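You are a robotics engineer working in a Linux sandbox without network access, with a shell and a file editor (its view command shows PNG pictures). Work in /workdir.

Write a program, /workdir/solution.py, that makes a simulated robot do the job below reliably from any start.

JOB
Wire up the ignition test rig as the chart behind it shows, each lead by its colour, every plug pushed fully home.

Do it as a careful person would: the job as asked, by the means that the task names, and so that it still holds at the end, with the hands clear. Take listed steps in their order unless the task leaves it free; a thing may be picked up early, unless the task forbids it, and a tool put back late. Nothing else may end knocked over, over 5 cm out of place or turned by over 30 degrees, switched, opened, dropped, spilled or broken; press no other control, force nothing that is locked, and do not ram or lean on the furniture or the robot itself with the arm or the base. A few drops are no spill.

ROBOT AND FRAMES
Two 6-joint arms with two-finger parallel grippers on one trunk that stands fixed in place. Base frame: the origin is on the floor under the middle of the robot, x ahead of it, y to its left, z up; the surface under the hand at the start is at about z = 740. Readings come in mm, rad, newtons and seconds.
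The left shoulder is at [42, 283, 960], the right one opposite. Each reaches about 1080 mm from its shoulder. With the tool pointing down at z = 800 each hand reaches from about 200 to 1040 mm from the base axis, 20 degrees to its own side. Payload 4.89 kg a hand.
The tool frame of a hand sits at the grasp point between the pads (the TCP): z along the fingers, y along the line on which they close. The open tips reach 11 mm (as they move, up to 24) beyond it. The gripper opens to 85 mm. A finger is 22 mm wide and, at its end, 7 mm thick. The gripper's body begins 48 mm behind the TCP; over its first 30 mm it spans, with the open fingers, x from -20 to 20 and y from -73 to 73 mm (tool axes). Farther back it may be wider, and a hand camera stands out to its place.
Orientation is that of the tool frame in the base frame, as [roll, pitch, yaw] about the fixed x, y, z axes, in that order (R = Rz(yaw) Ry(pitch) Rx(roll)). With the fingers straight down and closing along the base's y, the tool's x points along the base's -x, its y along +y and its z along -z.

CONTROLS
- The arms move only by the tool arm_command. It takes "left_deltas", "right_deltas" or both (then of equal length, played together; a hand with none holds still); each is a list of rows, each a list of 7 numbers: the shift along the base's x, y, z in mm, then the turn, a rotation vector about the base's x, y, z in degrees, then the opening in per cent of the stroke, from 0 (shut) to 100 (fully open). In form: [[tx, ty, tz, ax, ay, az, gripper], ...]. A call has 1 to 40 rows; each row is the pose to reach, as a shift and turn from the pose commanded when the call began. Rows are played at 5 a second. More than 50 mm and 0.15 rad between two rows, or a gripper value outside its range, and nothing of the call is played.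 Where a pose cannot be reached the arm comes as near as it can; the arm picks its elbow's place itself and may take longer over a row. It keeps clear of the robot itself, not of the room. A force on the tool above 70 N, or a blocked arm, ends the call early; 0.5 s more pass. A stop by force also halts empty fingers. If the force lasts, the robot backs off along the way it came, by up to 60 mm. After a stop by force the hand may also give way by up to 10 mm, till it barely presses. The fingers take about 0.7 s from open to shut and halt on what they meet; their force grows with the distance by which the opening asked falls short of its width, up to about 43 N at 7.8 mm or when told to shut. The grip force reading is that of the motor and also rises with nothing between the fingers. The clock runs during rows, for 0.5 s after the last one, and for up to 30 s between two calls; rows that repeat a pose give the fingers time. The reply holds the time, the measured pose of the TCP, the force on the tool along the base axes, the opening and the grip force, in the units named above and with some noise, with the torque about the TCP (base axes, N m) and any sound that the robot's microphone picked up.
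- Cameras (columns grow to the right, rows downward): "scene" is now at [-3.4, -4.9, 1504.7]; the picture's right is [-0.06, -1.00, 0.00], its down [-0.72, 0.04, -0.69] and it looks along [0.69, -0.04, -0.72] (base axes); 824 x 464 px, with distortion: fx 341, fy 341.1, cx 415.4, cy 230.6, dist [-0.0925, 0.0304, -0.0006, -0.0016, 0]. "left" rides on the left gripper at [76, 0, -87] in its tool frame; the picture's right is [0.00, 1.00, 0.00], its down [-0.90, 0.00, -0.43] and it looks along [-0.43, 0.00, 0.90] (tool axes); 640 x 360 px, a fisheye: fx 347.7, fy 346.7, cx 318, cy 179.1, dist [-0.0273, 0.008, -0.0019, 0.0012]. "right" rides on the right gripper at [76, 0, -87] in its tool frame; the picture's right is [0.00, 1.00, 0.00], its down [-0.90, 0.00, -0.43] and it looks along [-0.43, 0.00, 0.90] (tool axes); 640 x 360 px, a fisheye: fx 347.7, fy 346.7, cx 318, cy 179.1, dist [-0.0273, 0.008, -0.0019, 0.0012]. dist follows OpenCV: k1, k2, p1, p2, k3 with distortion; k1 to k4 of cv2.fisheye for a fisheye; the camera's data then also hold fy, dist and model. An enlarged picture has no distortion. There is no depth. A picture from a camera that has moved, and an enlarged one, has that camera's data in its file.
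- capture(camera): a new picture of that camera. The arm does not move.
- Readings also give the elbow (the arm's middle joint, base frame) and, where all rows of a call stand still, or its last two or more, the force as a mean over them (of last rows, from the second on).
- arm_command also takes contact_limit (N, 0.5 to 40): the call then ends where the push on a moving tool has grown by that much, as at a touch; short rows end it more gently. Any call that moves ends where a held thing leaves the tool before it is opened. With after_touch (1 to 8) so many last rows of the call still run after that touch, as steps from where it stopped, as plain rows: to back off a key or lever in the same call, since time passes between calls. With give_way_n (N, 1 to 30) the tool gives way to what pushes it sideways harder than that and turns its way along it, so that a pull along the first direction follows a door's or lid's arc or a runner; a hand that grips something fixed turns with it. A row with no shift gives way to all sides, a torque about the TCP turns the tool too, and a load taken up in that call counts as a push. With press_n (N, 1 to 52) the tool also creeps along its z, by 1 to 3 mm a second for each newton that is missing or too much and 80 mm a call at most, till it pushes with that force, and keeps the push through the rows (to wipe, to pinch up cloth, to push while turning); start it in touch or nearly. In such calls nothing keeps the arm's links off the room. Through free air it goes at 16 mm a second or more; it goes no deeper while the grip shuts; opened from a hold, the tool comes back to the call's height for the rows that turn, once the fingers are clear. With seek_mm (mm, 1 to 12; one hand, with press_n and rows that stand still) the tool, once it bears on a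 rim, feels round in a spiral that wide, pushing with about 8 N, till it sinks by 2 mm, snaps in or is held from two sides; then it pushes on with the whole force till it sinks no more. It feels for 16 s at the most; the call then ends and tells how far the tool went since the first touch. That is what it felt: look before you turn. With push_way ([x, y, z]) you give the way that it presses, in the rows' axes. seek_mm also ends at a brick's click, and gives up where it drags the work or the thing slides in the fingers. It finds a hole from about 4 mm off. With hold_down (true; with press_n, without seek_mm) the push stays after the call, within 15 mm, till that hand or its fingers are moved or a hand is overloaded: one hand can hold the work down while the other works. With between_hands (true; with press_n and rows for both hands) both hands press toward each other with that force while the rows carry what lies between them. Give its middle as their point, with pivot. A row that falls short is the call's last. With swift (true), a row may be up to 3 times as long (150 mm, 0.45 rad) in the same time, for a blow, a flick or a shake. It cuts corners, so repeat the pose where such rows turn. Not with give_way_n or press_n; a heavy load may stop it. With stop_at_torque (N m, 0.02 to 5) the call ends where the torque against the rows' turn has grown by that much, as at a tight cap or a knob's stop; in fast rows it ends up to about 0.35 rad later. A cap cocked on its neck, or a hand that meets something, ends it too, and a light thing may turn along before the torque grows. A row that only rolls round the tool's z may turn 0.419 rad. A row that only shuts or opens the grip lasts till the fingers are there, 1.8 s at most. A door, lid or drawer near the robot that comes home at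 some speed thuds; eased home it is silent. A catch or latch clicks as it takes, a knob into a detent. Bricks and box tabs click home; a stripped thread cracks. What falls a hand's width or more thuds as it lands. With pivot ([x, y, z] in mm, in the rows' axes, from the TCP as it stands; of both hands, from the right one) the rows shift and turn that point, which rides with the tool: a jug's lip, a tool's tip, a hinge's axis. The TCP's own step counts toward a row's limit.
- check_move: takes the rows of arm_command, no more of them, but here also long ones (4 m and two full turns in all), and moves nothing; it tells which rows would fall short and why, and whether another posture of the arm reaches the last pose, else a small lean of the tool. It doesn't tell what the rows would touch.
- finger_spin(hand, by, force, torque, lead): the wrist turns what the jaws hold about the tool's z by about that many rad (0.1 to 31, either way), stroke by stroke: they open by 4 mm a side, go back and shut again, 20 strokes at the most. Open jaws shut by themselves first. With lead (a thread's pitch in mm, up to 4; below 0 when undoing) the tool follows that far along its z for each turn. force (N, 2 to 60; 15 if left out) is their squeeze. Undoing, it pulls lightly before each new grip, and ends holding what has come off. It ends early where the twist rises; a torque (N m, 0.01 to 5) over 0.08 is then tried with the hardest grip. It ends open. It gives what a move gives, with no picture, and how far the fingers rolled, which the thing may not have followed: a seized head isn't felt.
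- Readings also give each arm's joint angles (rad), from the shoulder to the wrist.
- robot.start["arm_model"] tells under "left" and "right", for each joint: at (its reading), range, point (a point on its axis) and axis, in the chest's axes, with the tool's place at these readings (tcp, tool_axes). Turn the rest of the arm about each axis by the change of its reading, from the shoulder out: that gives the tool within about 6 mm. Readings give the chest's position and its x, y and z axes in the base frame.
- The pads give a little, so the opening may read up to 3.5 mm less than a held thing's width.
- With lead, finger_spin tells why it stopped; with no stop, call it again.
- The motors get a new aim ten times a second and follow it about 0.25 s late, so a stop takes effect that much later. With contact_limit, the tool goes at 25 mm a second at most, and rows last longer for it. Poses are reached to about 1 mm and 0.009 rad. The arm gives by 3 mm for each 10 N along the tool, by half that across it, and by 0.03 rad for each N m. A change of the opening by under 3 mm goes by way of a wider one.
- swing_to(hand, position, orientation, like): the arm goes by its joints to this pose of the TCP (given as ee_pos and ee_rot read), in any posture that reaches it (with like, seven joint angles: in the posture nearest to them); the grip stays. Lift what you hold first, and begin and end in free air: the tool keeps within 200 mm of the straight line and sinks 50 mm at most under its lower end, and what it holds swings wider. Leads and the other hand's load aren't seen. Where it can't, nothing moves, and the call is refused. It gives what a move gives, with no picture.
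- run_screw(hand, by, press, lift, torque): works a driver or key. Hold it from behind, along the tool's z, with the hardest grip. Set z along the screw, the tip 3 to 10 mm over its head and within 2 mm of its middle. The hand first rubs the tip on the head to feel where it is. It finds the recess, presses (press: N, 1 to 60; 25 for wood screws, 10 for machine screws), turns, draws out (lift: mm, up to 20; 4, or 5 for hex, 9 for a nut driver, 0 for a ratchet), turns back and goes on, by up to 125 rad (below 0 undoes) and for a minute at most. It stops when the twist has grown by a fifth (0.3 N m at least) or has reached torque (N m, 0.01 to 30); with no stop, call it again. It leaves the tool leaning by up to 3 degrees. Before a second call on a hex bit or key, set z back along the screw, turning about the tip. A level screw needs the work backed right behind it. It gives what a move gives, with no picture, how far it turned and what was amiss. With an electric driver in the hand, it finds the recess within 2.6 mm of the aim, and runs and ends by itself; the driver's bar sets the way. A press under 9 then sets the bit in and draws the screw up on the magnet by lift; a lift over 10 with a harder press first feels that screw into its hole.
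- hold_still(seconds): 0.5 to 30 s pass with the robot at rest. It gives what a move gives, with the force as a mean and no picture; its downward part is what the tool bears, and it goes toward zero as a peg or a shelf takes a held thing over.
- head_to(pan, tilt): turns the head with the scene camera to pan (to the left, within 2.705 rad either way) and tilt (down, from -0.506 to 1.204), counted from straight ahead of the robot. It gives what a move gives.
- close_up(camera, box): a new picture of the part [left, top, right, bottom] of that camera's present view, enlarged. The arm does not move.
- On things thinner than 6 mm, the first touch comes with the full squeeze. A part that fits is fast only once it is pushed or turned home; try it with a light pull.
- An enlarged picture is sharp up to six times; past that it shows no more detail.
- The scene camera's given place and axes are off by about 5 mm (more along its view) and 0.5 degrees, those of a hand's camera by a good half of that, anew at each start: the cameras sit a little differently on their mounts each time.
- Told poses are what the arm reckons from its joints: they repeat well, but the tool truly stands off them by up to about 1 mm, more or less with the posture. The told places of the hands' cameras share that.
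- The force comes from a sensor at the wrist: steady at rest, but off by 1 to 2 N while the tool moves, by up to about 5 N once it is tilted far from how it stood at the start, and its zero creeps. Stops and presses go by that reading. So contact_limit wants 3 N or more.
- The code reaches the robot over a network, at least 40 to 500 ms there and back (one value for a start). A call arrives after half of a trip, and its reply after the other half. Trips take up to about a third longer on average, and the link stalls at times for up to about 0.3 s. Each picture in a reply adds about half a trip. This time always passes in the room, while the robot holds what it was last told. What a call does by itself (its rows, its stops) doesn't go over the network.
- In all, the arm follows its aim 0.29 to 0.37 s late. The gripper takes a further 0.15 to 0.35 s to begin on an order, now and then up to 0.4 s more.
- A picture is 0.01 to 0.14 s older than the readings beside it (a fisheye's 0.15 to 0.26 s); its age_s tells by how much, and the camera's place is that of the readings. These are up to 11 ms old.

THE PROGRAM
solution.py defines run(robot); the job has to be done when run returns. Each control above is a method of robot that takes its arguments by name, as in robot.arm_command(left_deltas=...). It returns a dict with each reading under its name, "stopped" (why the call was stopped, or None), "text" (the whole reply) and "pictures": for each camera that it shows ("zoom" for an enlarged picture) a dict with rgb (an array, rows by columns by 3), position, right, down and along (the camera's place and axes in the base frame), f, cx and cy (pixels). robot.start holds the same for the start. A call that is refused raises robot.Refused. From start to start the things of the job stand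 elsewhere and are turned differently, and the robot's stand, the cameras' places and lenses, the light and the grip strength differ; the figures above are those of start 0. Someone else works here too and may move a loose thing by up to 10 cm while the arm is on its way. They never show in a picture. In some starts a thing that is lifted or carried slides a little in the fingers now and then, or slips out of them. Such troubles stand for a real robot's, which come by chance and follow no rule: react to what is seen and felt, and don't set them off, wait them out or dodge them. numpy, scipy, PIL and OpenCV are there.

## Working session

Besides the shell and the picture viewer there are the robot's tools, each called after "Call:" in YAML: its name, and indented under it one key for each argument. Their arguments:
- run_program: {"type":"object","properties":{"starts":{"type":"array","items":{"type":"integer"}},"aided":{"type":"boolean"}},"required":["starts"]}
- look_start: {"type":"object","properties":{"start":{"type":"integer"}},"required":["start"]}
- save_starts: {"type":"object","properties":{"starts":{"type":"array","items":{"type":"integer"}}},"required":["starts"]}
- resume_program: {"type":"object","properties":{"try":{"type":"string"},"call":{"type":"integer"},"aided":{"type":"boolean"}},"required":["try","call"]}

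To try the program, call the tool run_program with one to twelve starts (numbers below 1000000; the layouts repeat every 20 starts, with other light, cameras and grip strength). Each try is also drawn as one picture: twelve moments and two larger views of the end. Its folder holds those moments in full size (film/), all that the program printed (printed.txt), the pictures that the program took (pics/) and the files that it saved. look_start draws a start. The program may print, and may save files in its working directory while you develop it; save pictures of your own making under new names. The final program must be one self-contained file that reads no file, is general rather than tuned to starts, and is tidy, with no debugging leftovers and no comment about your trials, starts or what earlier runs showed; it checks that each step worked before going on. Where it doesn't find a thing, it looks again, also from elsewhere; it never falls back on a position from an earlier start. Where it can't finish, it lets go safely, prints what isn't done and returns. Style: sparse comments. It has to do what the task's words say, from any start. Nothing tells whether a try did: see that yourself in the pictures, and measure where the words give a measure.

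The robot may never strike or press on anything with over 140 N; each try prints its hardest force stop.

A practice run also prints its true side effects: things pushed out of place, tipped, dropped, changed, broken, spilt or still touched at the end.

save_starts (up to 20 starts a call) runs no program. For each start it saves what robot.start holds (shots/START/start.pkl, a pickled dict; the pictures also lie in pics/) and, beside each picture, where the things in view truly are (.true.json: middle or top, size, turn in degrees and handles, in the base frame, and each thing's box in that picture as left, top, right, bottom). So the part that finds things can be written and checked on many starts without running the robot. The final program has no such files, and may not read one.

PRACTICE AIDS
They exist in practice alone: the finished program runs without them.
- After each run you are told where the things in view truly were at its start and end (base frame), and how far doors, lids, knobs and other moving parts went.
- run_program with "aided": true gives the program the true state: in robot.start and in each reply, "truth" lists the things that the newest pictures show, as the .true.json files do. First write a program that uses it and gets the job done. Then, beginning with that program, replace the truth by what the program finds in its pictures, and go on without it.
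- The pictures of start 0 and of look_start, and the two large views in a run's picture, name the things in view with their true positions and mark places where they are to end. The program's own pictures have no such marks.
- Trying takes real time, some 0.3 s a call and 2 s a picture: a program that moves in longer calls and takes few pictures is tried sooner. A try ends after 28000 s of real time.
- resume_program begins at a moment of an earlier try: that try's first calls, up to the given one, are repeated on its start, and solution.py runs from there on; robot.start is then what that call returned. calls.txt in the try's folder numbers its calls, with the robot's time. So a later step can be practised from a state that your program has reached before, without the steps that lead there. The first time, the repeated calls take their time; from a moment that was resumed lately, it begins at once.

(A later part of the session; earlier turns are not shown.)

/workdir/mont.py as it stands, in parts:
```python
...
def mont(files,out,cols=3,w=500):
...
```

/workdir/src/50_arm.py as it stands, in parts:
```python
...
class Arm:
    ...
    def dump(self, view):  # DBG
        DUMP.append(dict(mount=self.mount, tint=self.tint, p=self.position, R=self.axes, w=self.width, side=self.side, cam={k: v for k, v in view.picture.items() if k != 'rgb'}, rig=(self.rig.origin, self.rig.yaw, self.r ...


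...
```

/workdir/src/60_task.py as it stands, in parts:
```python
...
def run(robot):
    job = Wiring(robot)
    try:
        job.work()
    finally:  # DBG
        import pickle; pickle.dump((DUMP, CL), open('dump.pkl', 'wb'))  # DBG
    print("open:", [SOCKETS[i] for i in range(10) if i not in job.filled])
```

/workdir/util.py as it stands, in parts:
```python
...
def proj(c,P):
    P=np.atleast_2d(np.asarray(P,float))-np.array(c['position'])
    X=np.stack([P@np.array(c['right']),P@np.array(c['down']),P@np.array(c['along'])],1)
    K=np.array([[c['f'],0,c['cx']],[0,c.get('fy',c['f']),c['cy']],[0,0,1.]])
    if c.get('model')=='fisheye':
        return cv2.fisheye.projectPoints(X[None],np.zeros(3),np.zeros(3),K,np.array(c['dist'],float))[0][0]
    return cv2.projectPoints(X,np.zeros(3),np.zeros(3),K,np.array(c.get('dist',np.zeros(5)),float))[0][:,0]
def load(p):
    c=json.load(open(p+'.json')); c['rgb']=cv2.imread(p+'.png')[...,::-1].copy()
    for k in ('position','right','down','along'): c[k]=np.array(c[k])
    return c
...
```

View /workdir/runs/006_start18/film.png

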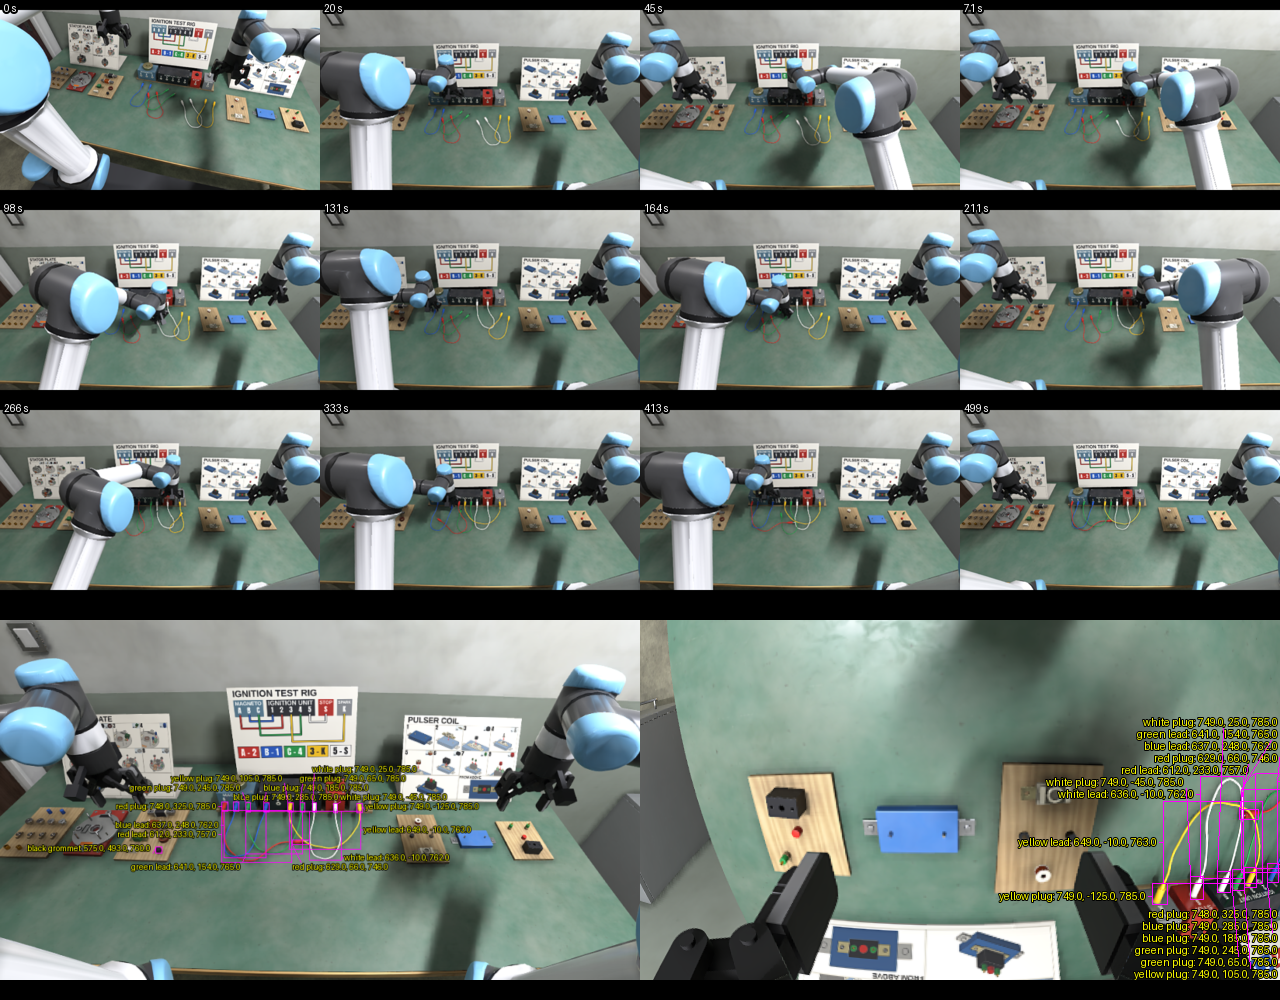

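```bash
cd /workdir; cat mont.py; ls runs/006_start18/pics | grep -c zoom.png; ls runs/006_start18/pics | grep zoom.png | sed -n '56,100p' | tr '\n' ' '; python3 - <<'E'
import glob,subprocess
f=sorted(glob.glob('runs/006_start18/pics/*zoom.png'))[14:]
sel=[f[i] for i in (41,42,50,57,63,64,65,66,67,68,69,70,71,76,77,83)]
subprocess.run(['python3','mont.py','4','480']+sel)
E
```

```text
import sys,cv2,numpy as np
def mont(files,out,cols=3,w=500):
    ims=[cv2.imread(f) if isinstance(f,str) else f for f in files]
    ims=[cv2.resize(i,(w,int(i.shape[0]*w/i.shape[1])),interpolation=cv2.INTER_AREA) for i in ims]
    h=max(i.shape[0] for i in ims)
    ims=[np.pad(i,((0,h-i.shape[0]),(0,0),(0,0))) for i in ims]
    for i,f in zip(ims,files):
        if isinstance(f,str): cv2.putText(i,f.split('/')[-1][:-4],(3,14),0,0.5,(0,255,255),1)
    while len(ims)%cols: ims.append(np.zeros_like(ims[0]))
    cv2.imwrite(out,np.vstack([np.hstack(ims[k:k+cols]) for k in range(0,len(ims),cols)]))
if __name__=='__main__':
    mont(sys.argv[3:],'/workdir/pics/a.png',int(sys.argv[1]),int(sys.argv[2]))
102
179_zoom.png 186_zoom.png 189_zoom.png 191_zoom.png 193_zoom.png 195_zoom.png 198_zoom.png 202_zoom.png 206_zoom.png 213_zoom.png 215_zoom.png 218_zoom.png 220_zoom.png 222_zoom.png 225_zoom.png 228_zoom.png 235_zoom.png 237_zoom.png 239_zoom.png 242_zoom.png 244_zoom.png 247_zoom.png 250_zoom.png 257_zoom.png 259_zoom.png 261_zoom.png 264_zoom.png 266_zoom.png 269_zoom.png 276_zoom.png 279_zoom.png 281_zoom.png 283_zoom.png 285_zoom.png 288_zoom.png 291_zoom.png 300_zoom.png 302_zoom.png 304_zoom.png 306_zoom.png 309_zoom.png 312_zoom.png 314_zoom.png 321_zoom.png 324_zoom.png 
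```

View /workdir/pics/a.png

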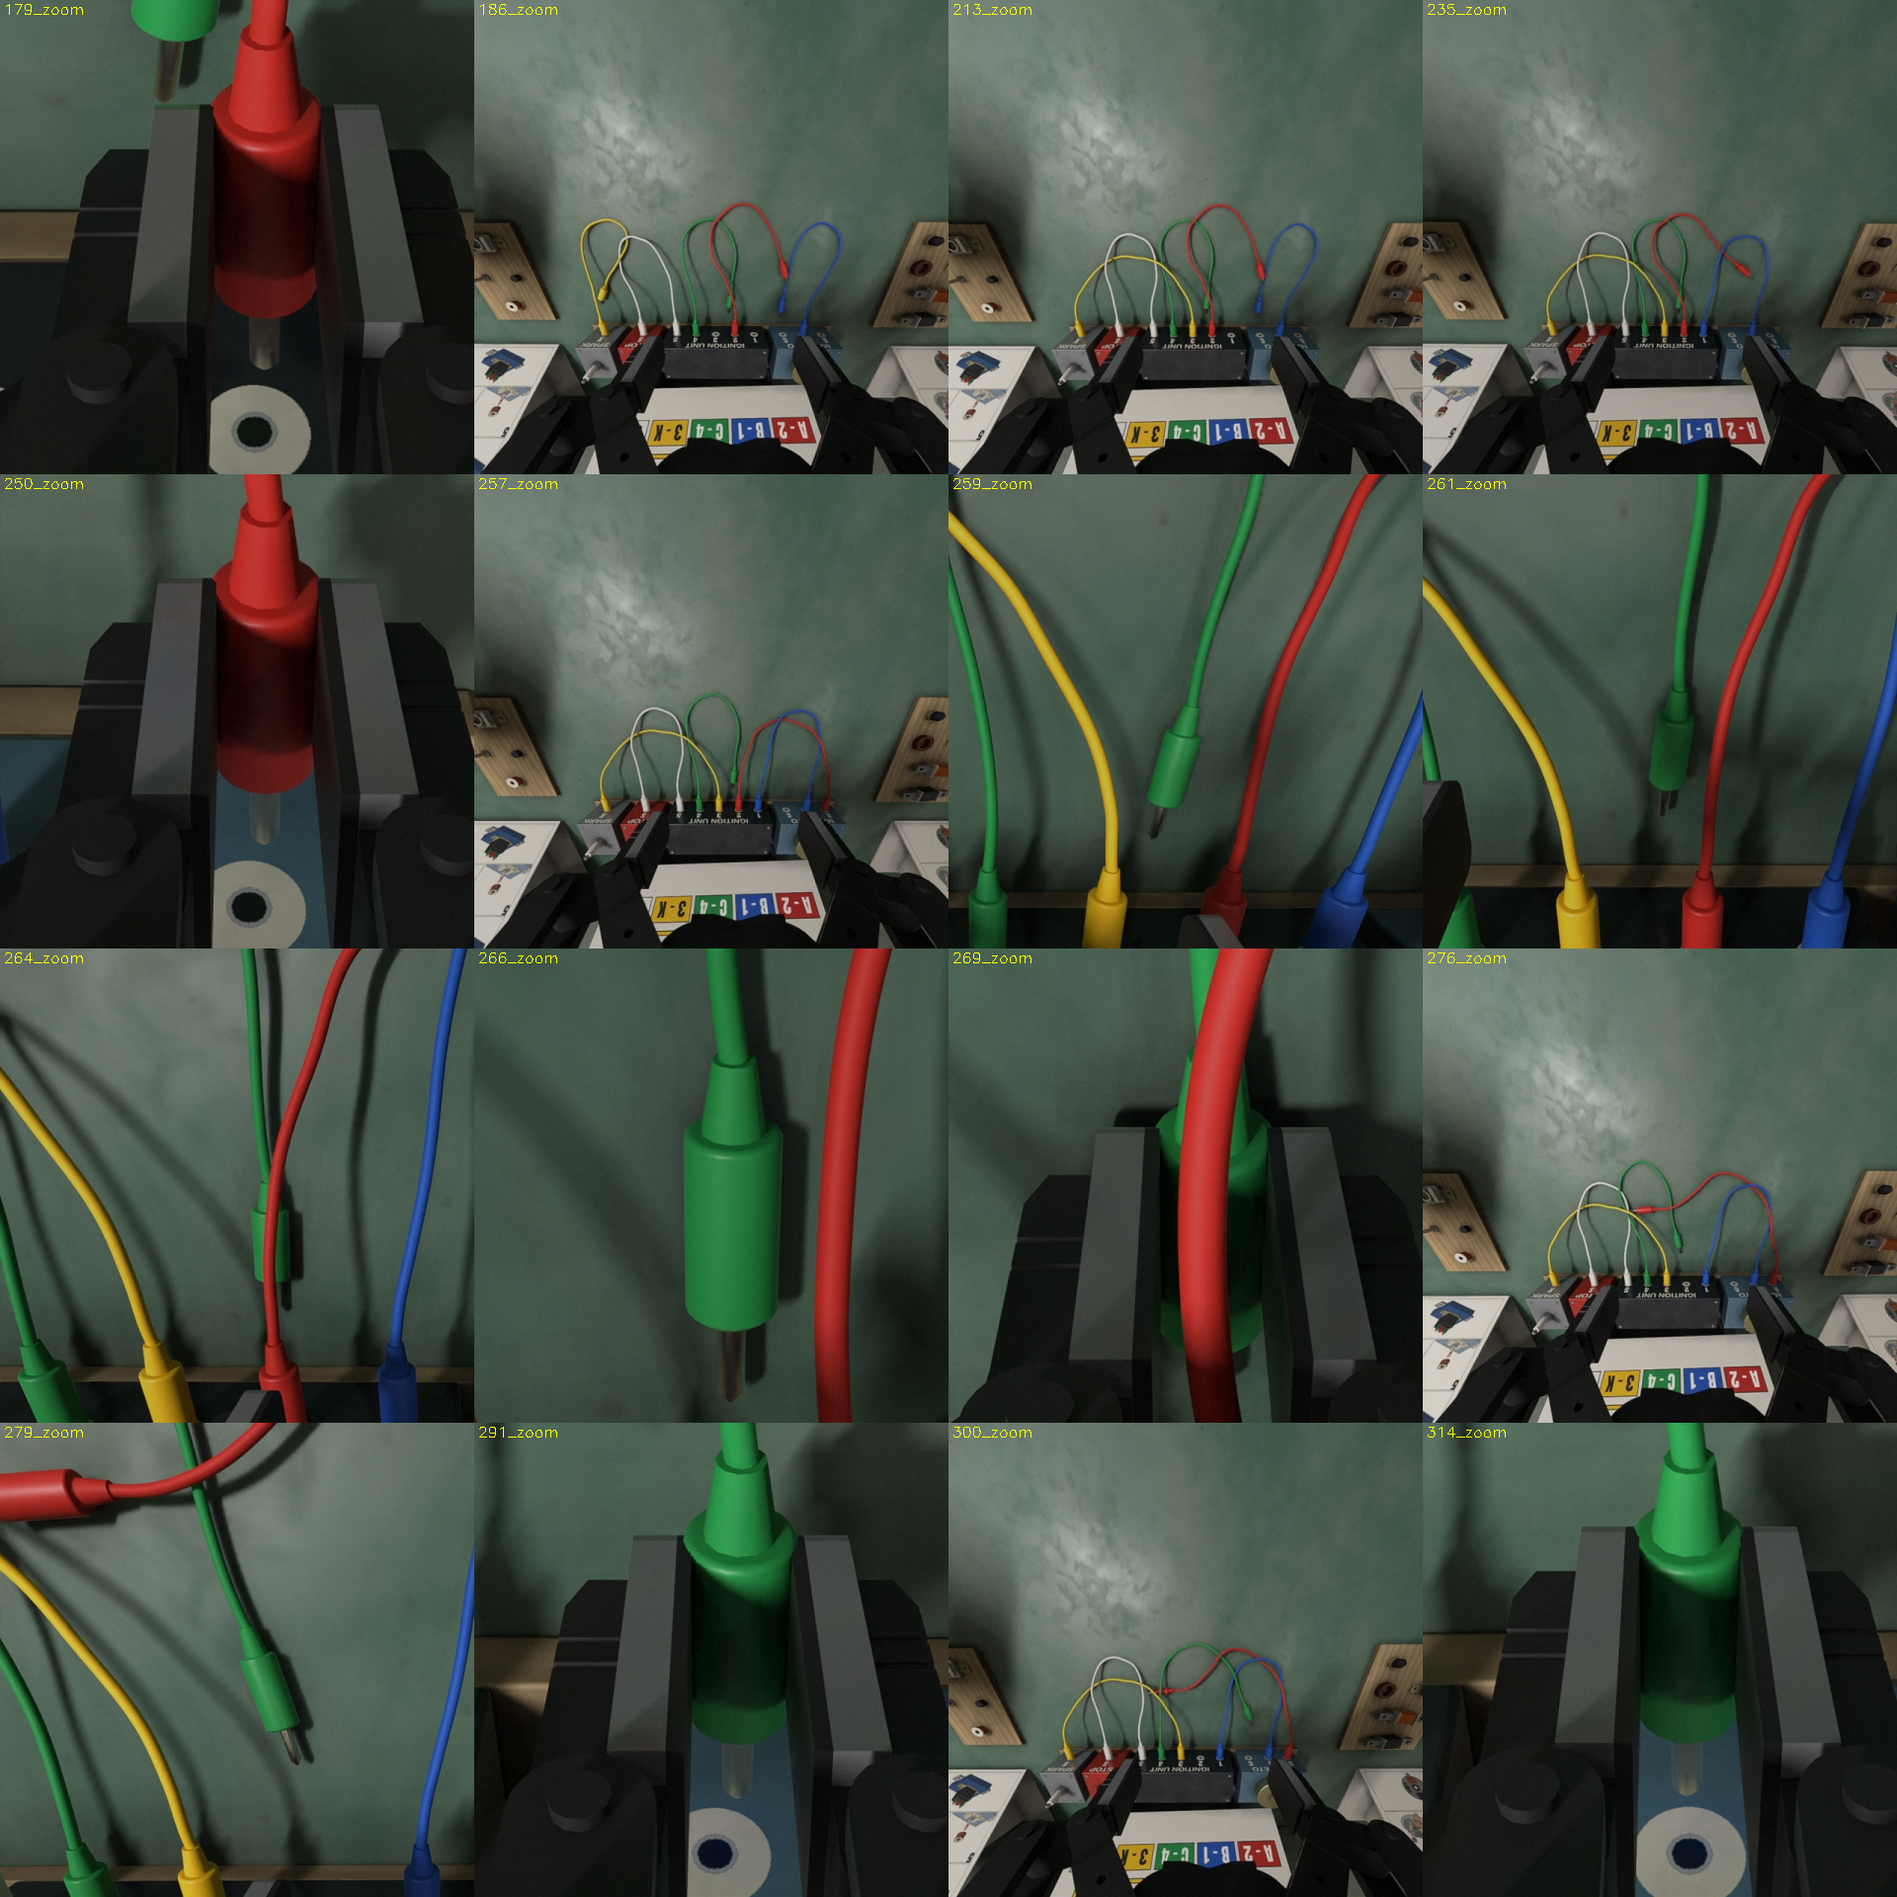

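```bash
cd /workdir; python3 - <<'E'
import glob,subprocess,pickle,cv2,re
from mont import mont
for s,out in ((0,'a'),(13,'b')):
    f=sorted(glob.glob(f'runs/006_start{s}/pics/*zoom.png'))[14:]
    D,CL=pickle.load(open(f'runs/006_start{s}/dump.pkl','rb'))
    idx=[i for i,d in enumerate(D) if d['p'][2]>980]
    print(s,len(f),len(D),idx)
    ims=[]
    for i in idx[:16]:
        im=cv2.imread(f[i]); h,w=im.shape[:2]
        im=im[int(h*.33):int(h*.78),int(w*.12):int(w*.88)].copy(); cv2.putText(im,str(i),(3,24),0,0.8,(0,255,255),2); ims.append(im)
    mont(ims,f'pics/{out}.png',4,480)
E
grep -E "^job|FAILED|push|lay|stop:.*row [0-9]+ " runs/006_start0/printed.txt | grep -v "row 14" | cut -c1-110 | tail -42
```

```text
0 128 128 [0, 7, 14, 21, 28, 35, 43, 50, 57, 65, 74, 81, 87, 93, 99, 105, 112, 118]
13 122 122 [0, 7, 14, 21, 28, 35, 42, 49, 56, 70, 76, 83, 94, 98, 102, 106, 110, 114]
   push [-0.6 -0.4  0.8] [-0.4 -0.8  0.5] True 12.5
job yellow K right 0.35 pic 22
   push [-0.2 -0.4 -0.2] [-1.  -2.6  1.3] True 12.9
job blue B left 0.55 pic 29
   push [ 0.2 -1.   0.2] [-2.3  0.1  2.1] True 12.9
job yellow 3 right 0.89 pic 36
   push [-0.4  0.1  0.3] [-2.5 -3.8  1. ] True 12.5
job red 2 left 1.35 pic 44
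   push [ 0.5 -1.2 -0.5] [-0.3 -2.8 -0.7] True 12.9
job blue 1 left 1.11 pic 51
   push [-0.7 -1.  -1.4] [ 1.2 -2.6 -0.5] True 12.5
job red A left 0.3 pic 58
   stop: stopped in row 7 (left hand): the force on the tool changed by as much as was asked; the commanded po
   push [-15.8   1.9   0.3] [-2.6  0.4 -0.1] False 11.9
   lay down at [-88. 218.   7.]
   FAILED
job red A left 0.2 pic 68
   push [ 0.3 -0.9  0.2] [-1.8 -1.9 -0.1] True 12.5
job green C left 1.85 pic 75
   stop: stopped in row 7 (left hand): the force on the tool changed by as much as was asked; the commanded po
   push [-15.    1.    1.2] [-3.3 -0.1 -0.1] False 12.9
   lay down at [-96. 158.   7.]
   stop: stopped in row 8 (left hand): the force on the tool changed by as much as was asked; the commanded po
   FAILED
job green C left 1.39 pic 82
   FAILED
job green C left 3.15 pic 88
   FAILED
job green C left 5.26 pic 94
   FAILED
job green C left 6.64 pic 100
   FAILED
job green C left 6.47 pic 106
   stop: stopped in row 13 (left hand): the force on the tool changed by as much as was asked; the commanded p
   lay down at [-154.  126.    7.]
   stop: stopped in row 3 (left hand): the force on the tool changed by as much as was asked; the commanded po
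   stop: stopped in row 1 (left hand): the force on the tool changed by as much as was asked; the commanded po
   FAILED
job green C left 3.23 pic 113
   FAILED
job green C left 4.62 pic 119
   FAILED
```

View /workdir/pics/a.png

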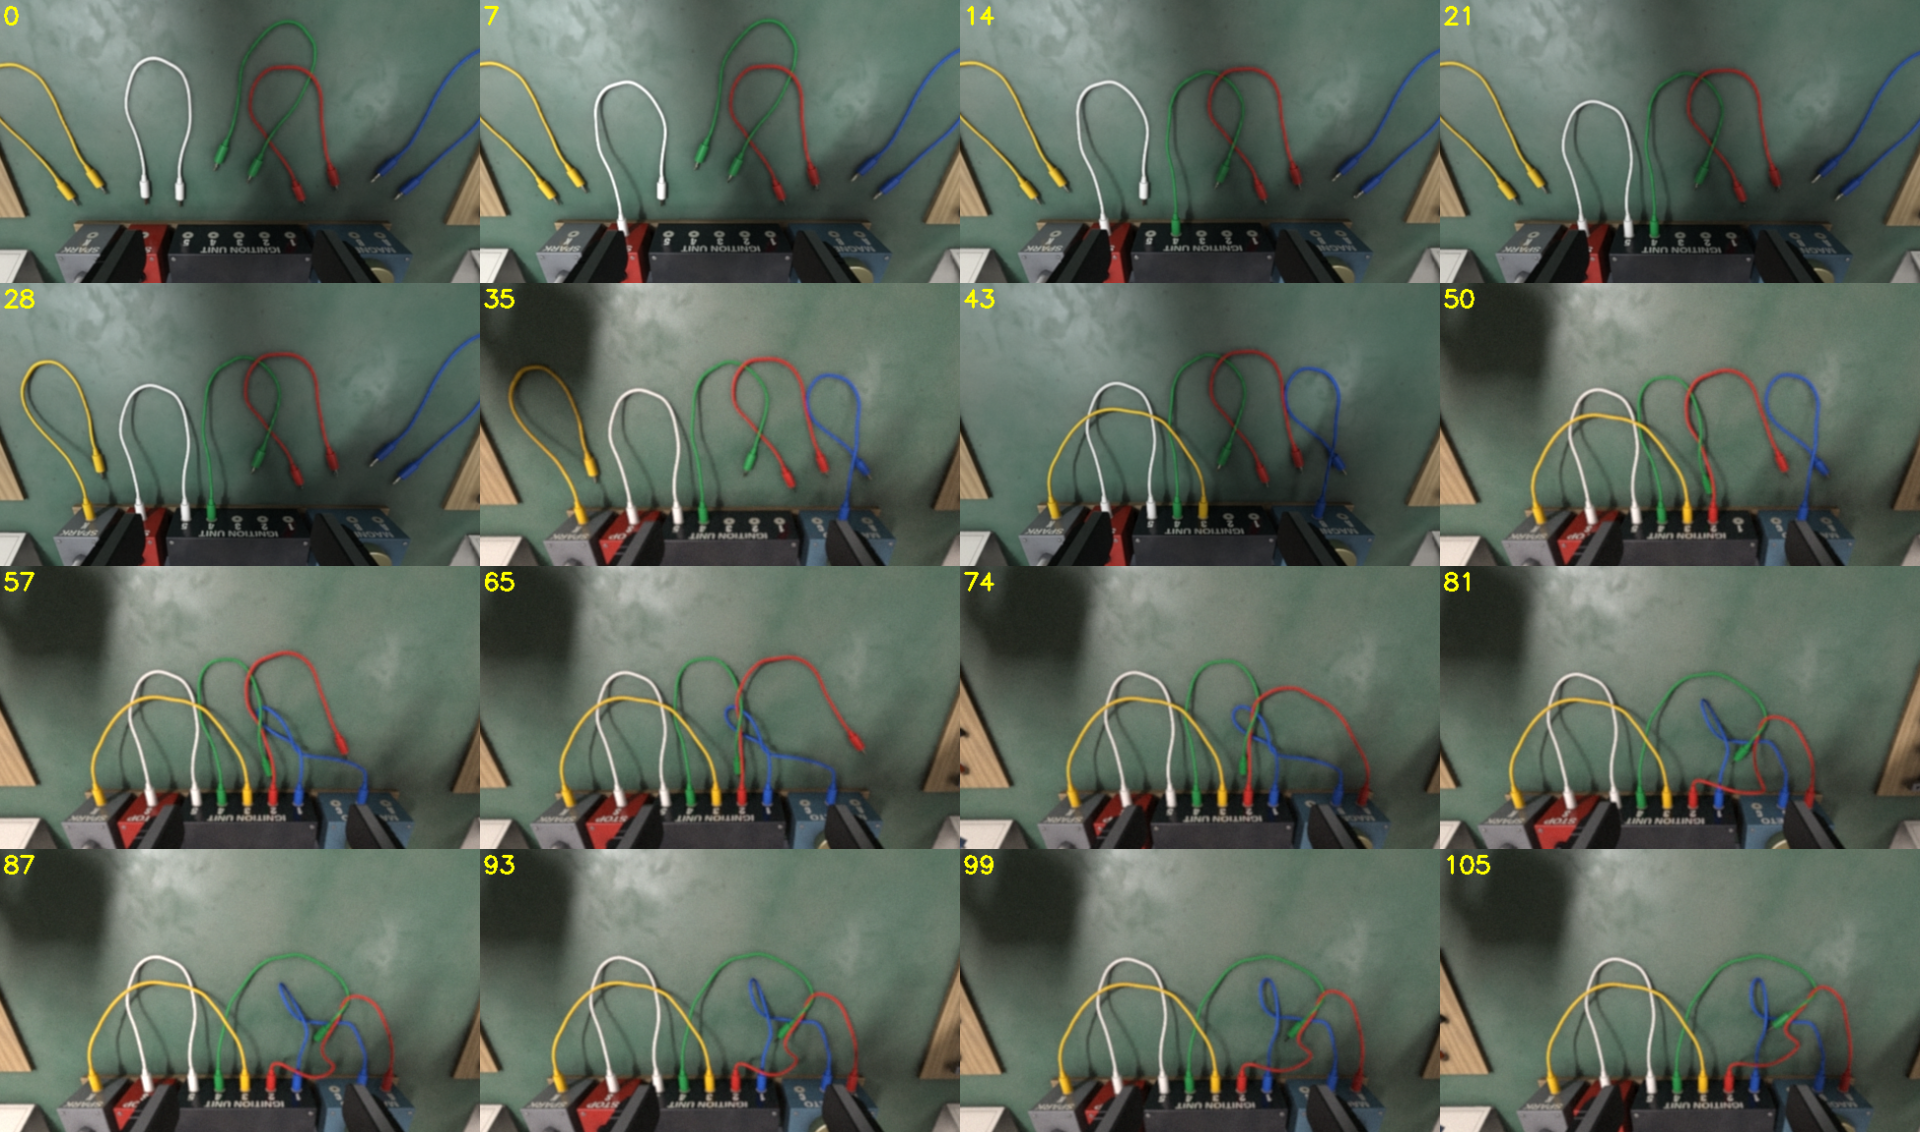

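View /workdir/pics/b.png

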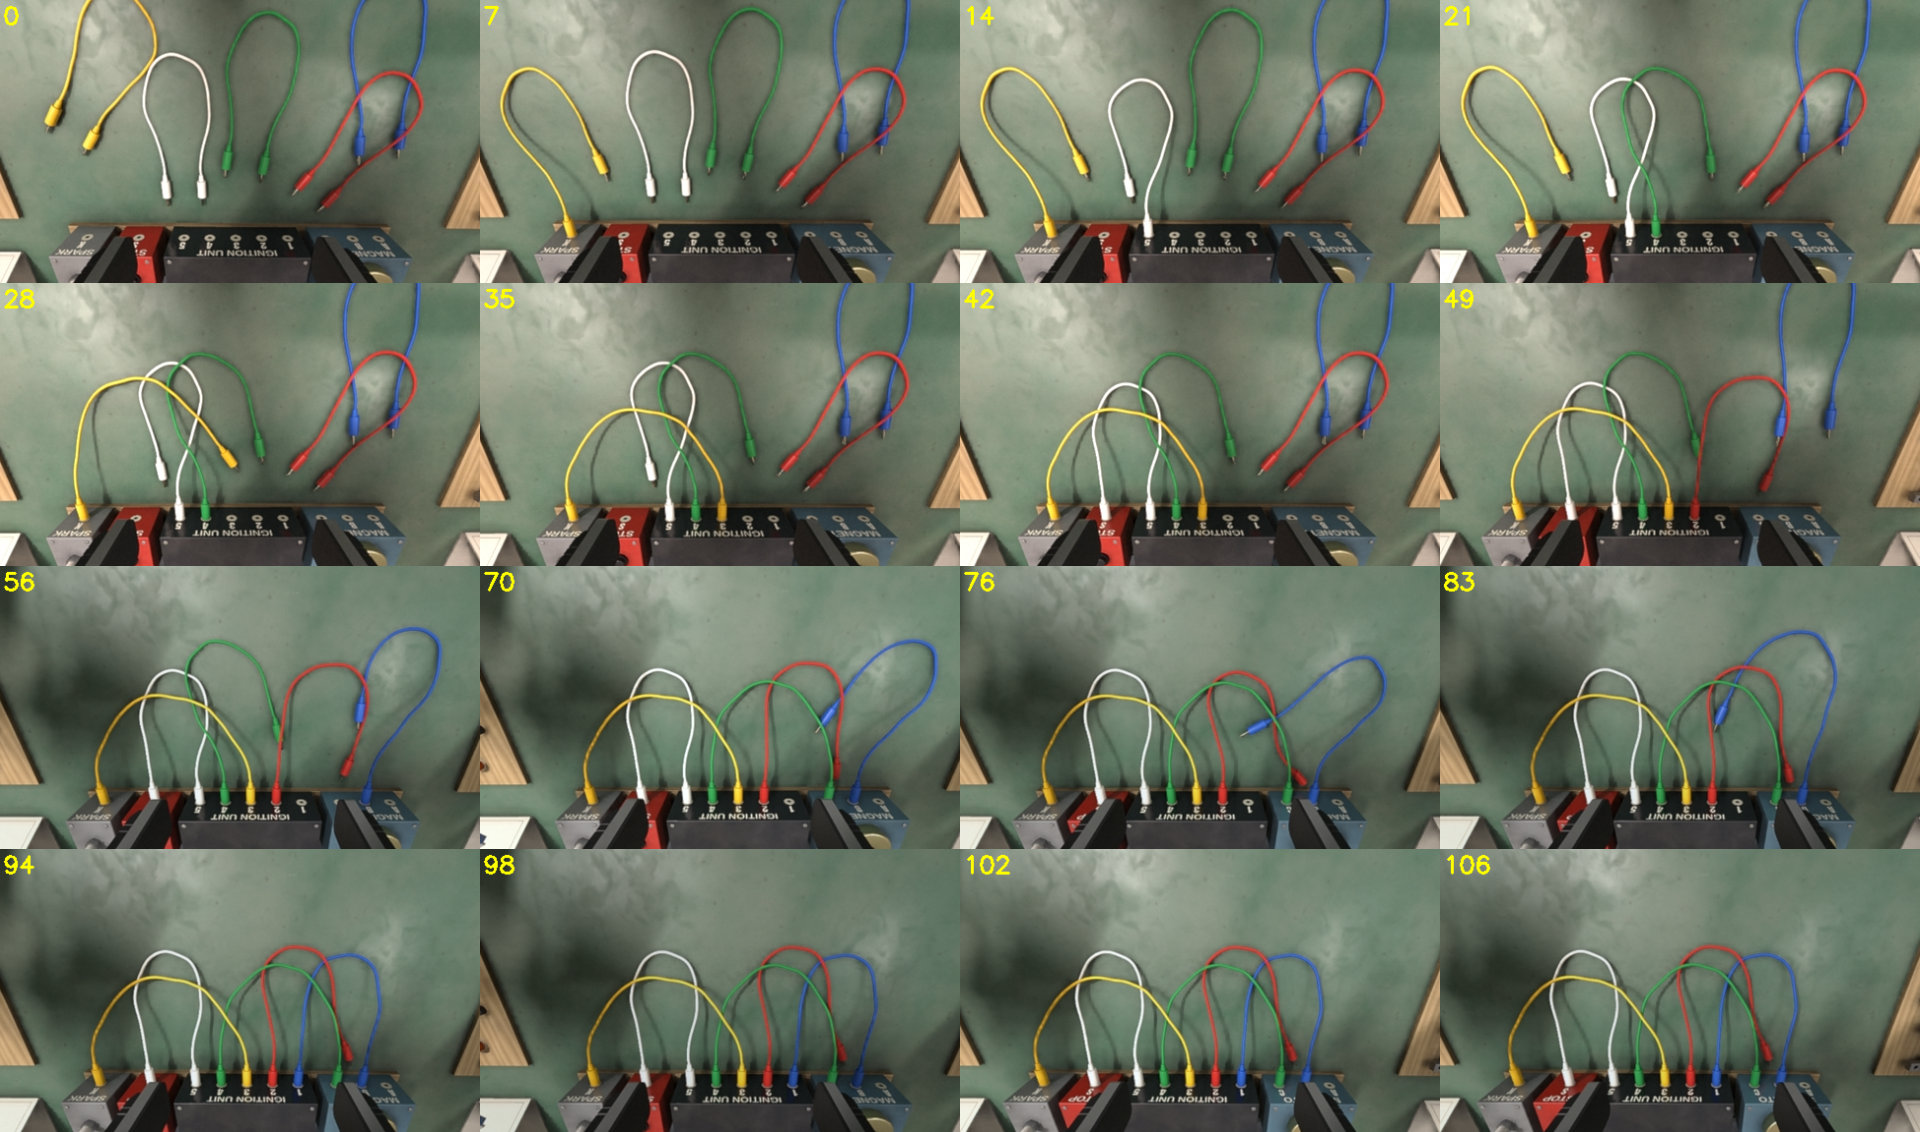

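```bash
cd /workdir; ls shots/0 shots/0/pics; python3 - <<'E'
import json,glob
d=json.load(open(glob.glob('shots/0/pics/*scene.true.json')[0]))
print(type(d), len(d))
for t in (d if isinstance(d,list) else d.get('things',d)): print(str(t)[:200])
E
cat util.py
```

```text
shots/0:
pics
start.pkl

shots/0/pics:
000_left.json
000_left.png
000_left.true.json
000_right.json
000_right.png
000_right.true.json
000_scene.json
000_scene.png
000_scene.true.json
<class 'dict'> 2
{'name': 'red lead', 'centre': [639.0, 76.0, 744.0], 'corners': [[575.0, 78.0, 745.0], [604.0, 20.0, 742.0], [732.0, 91.0, 746.0], [705.0, 142.0, 746.0]], 'top_z': 746.0, 'box': [353, 227, 396, 269]}
{'name': 'red plug', 'centre': [729.0, 153.0, 746.0], 'size': [13.0, 13.0, 54.0], 'yaw': -65.0, 'tilt': 90, 'foot_top_z': [739.0, 754.0], 'box': [348, 223, 355, 234]}
{'name': 'red plug', 'centre': [756.0, 103.0, 746.0], 'size': [13.0, 13.0, 54.0], 'yaw': -63.0, 'tilt': 90, 'foot_top_z': [740.0, 753.0], 'box': [363, 216, 371, 227]}
{'name': 'blue lead', 'centre': [628.0, 307.0, 743.0], 'corners': [[557.0, 303.0, 742.0], [692.0, 244.0, 746.0], [724.0, 289.0, 746.0], [581.0, 354.0, 742.0]], 'top_z': 746.0, 'box': [274, 231, 320, 2
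{'name': 'blue plug', 'centre': [746.0, 274.0, 746.0], 'size': [13.0, 13.0, 54.0], 'yaw': -125.0, 'tilt': 90, 'foot_top_z': [740.0, 753.0], 'box': [306, 221, 318, 231]}
{'name': 'blue plug', 'centre': [714.0, 228.0, 746.0], 'size': [13.0, 13.0, 54.0], 'yaw': -125.0, 'tilt': 90, 'foot_top_z': [740.0, 753.0], 'box': [319, 227, 332, 239]}
{'name': 'green lead', 'centre': [596.0, 46.0, 743.0], 'corners': [[527.0, 46.0, 742.0], [667.0, -13.0, 746.0], [689.0, 39.0, 746.0], [551.0, 97.0, 742.0]], 'top_z': 747.0, 'box': [365, 237, 406, 284]
{'name': 'green plug', 'centre': [714.0, 28.0, 747.0], 'size': [13.0, 13.0, 54.0], 'yaw': -112.0, 'tilt': 90, 'foot_top_z': [740.0, 753.0], 'box': [387, 224, 395, 238]}
{'name': 'green plug', 'centre': [692.0, -24.0, 746.0], 'size': [13.0, 13.0, 54.0], 'yaw': -112.0, 'tilt': 90, 'foot_top_z': [740.0, 753.0], 'box': [405, 229, 412, 242]}
{'name': 'yellow lead', 'centre': [637.0, -291.0, 743.0], 'corners': [[572.0, -284.0, 742.0], [592.0, -343.0, 742.0], [730.0, -282.0, 746.0], [708.0, -230.0, 746.0]], 'top_z': 746.0, 'box': [474, 223,
{'name': 'yellow plug', 'centre': [732.0, -220.0, 746.0], 'size': [13.0, 13.0, 54.0], 'yaw': -67.0, 'tilt': 90, 'foot_top_z': [740.0, 753.0], 'box': [466, 217, 476, 229]}
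{'name': 'yellow plug', 'centre': [754.0, -271.0, 746.0], 'size': [13.0, 13.0, 54.0], 'yaw': -67.0, 'tilt': 90, 'foot_top_z': [740.0, 753.0], 'box': [480, 212, 491, 224]}
{'name': 'white lead', 'centre': [637.0, -109.0, 743.0], 'corners': [[572.0, -130.0, 742.0], [723.0, -143.0, 746.0], [727.0, -88.0, 746.0], [579.0, -75.0, 742.0]], 'top_z': 746.0, 'box': [423, 226, 45
{'name': 'white plug', 'centre': [754.0, -90.0, 746.0], 'size': [13.0, 13.0, 54.0], 'yaw': -94.0, 'tilt': 90, 'foot_top_z': [740.0, 753.0], 'box': [427, 214, 430, 226]}
{'name': 'white plug', 'centre': [750.0, -145.0, 746.0], 'size': [13.0, 13.0, 54.0], 'yaw': -94.0, 'tilt': 90, 'foot_top_z': [740.0, 753.0], 'box': [445, 214, 449, 226]}
{'name': 'black grommet', 'centre': [625.0, 393.0, 760.0], 'size': [16.0, 16.0, 20.0], 'yaw': 90.0, 'tilt': 0, 'foot_top_z': [750.0, 770.0], 'box': [260, 251, 267, 258]}
import cv2,numpy as np,pickle,json
def proj(c,P):
    P=np.atleast_2d(np.asarray(P,float))-np.array(c['position'])
    X=np.stack([P@np.array(c['right']),P@np.array(c['down']),P@np.array(c['along'])],1)
    K=np.array([[c['f'],0,c['cx']],[0,c.get('fy',c['f']),c['cy']],[0,0,1.]])
    if c.get('model')=='fisheye':
        return cv2.fisheye.projectPoints(X[None],np.zeros(3),np.zeros(3),K,np.array(c['dist'],float))[0][0]
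    return cv2.projectPoints(X,np.zeros(3),np.zeros(3),K,np.array(c.get('dist',np.zeros(5)),float))[0][:,0]
def load(p):
    c=json.load(open(p+'.json')); c['rgb']=cv2.imread(p+'.png')[...,::-1].copy()
    for k in ('position','right','down','along'): c[k]=np.array(c[k])
    return c
def rays(c,uv):
    uv=np.atleast_2d(np.array(uv,float))
    K=np.array([[c['f'],0,c['cx']],[0,c.get('fy',c['f']),c['cy']],[0,0,1.]])
    if c.get('model')=='fisheye': n=cv2.fisheye.undistortPoints(uv[None],K,np.array(c['dist'],float))[0]
    else: n=cv2.undistortPoints(uv[:,None],K,np.array(c.get('dist',np.zeros(5)),float))[:,0]
    d=n[:,:1]*c['right']+n[:,1:]*c['down']+c['along']
    return d/np.linalg.norm(d,axis=1,keepdims=True)
def tri(obs):
    A=np.zeros((3,3));b=np.zeros(3)
    for c,uv in obs:
        d=rays(c,uv)[0];M=np.eye(3)-np.outer(d,d);A+=M;b+=M@c['position']
    p=np.linalg.solve(A,b)
    return p.round(1),[np.round(proj(c,p)[0]-uv,1) for c,uv in obs]
def onplane(c,uv,p0,n):
    d=rays(c,uv);t=((np.array(p0)-c['position'])@np.array(n,float))/(d@np.array(n,float))
    return c['position']+d*t[:,None]
```

```bash
cd /workdir; cat > t5.py <<'E'
import json,glob,pickle,numpy as np,cv2
from util import *
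from mont import mont
ims=[]
for s in range(20):
    d=json.load(open(f'shots/{s}/pics/000_scene.true.json'))
    T=d['things']
    if s==0: print([t['name'] for t in T], d.keys())
    g=[t for t in T if t['name']=='black grommet']
    g0=np.array([625,393.]); o0=np.array([860,0.])
    c=load(f'shots/{s}/pics/000_scene')
    import solution as S
    pl=[t for t in T if t['name'].endswith('plug')]
    m=np.mean([t['centre'] for t in pl],0)
    xs=np.arange(900,100,-2.0); ys=np.arange(600,-600,-2.0)
    P=np.stack(np.broadcast_arrays(xs[:,None],ys[None,:],740.),-1).reshape(-1,3)
    uv=proj(c,P).reshape(len(xs),len(ys),2).astype(np.float32)
    im=cv2.remap(c['rgb'][...,::-1].copy(),uv,None,cv2.INTER_LINEAR)
    for x in (200,300,400): cv2.line(im,(0,(900-x)//2),(30,(900-x)//2),(0,255,255),1)
    col=dict(red=(0,0,255),blue=(255,80,0),green=(0,255,0),yellow=(0,255,255),white=(255,255,255))
    for t in pl:
        p=np.array(t['centre'][:2]);a=np.radians(t['yaw']+90);v=np.array([np.cos(a),np.sin(a)])*27
        f=lambda q:(int((600-q[1])/2),int((900-q[0])/2))
        cv2.line(im,f(p-v),f(p+v),col[t['name'].split()[0]],3)
    cv2.putText(im,str(s),(3,24),0,0.8,(0,255,255),2)
    ims.append(im)
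mont(ims,'pics/a.png',4,490)
E
python3 t5.py
```

```text
['red lead', 'red plug', 'red plug', 'blue lead', 'blue plug', 'blue plug', 'green lead', 'green plug', 'green plug', 'yellow lead', 'yellow plug', 'yellow plug', 'white lead', 'white plug', 'white plug', 'black grommet'] dict_keys(['time_s', 'things'])
```

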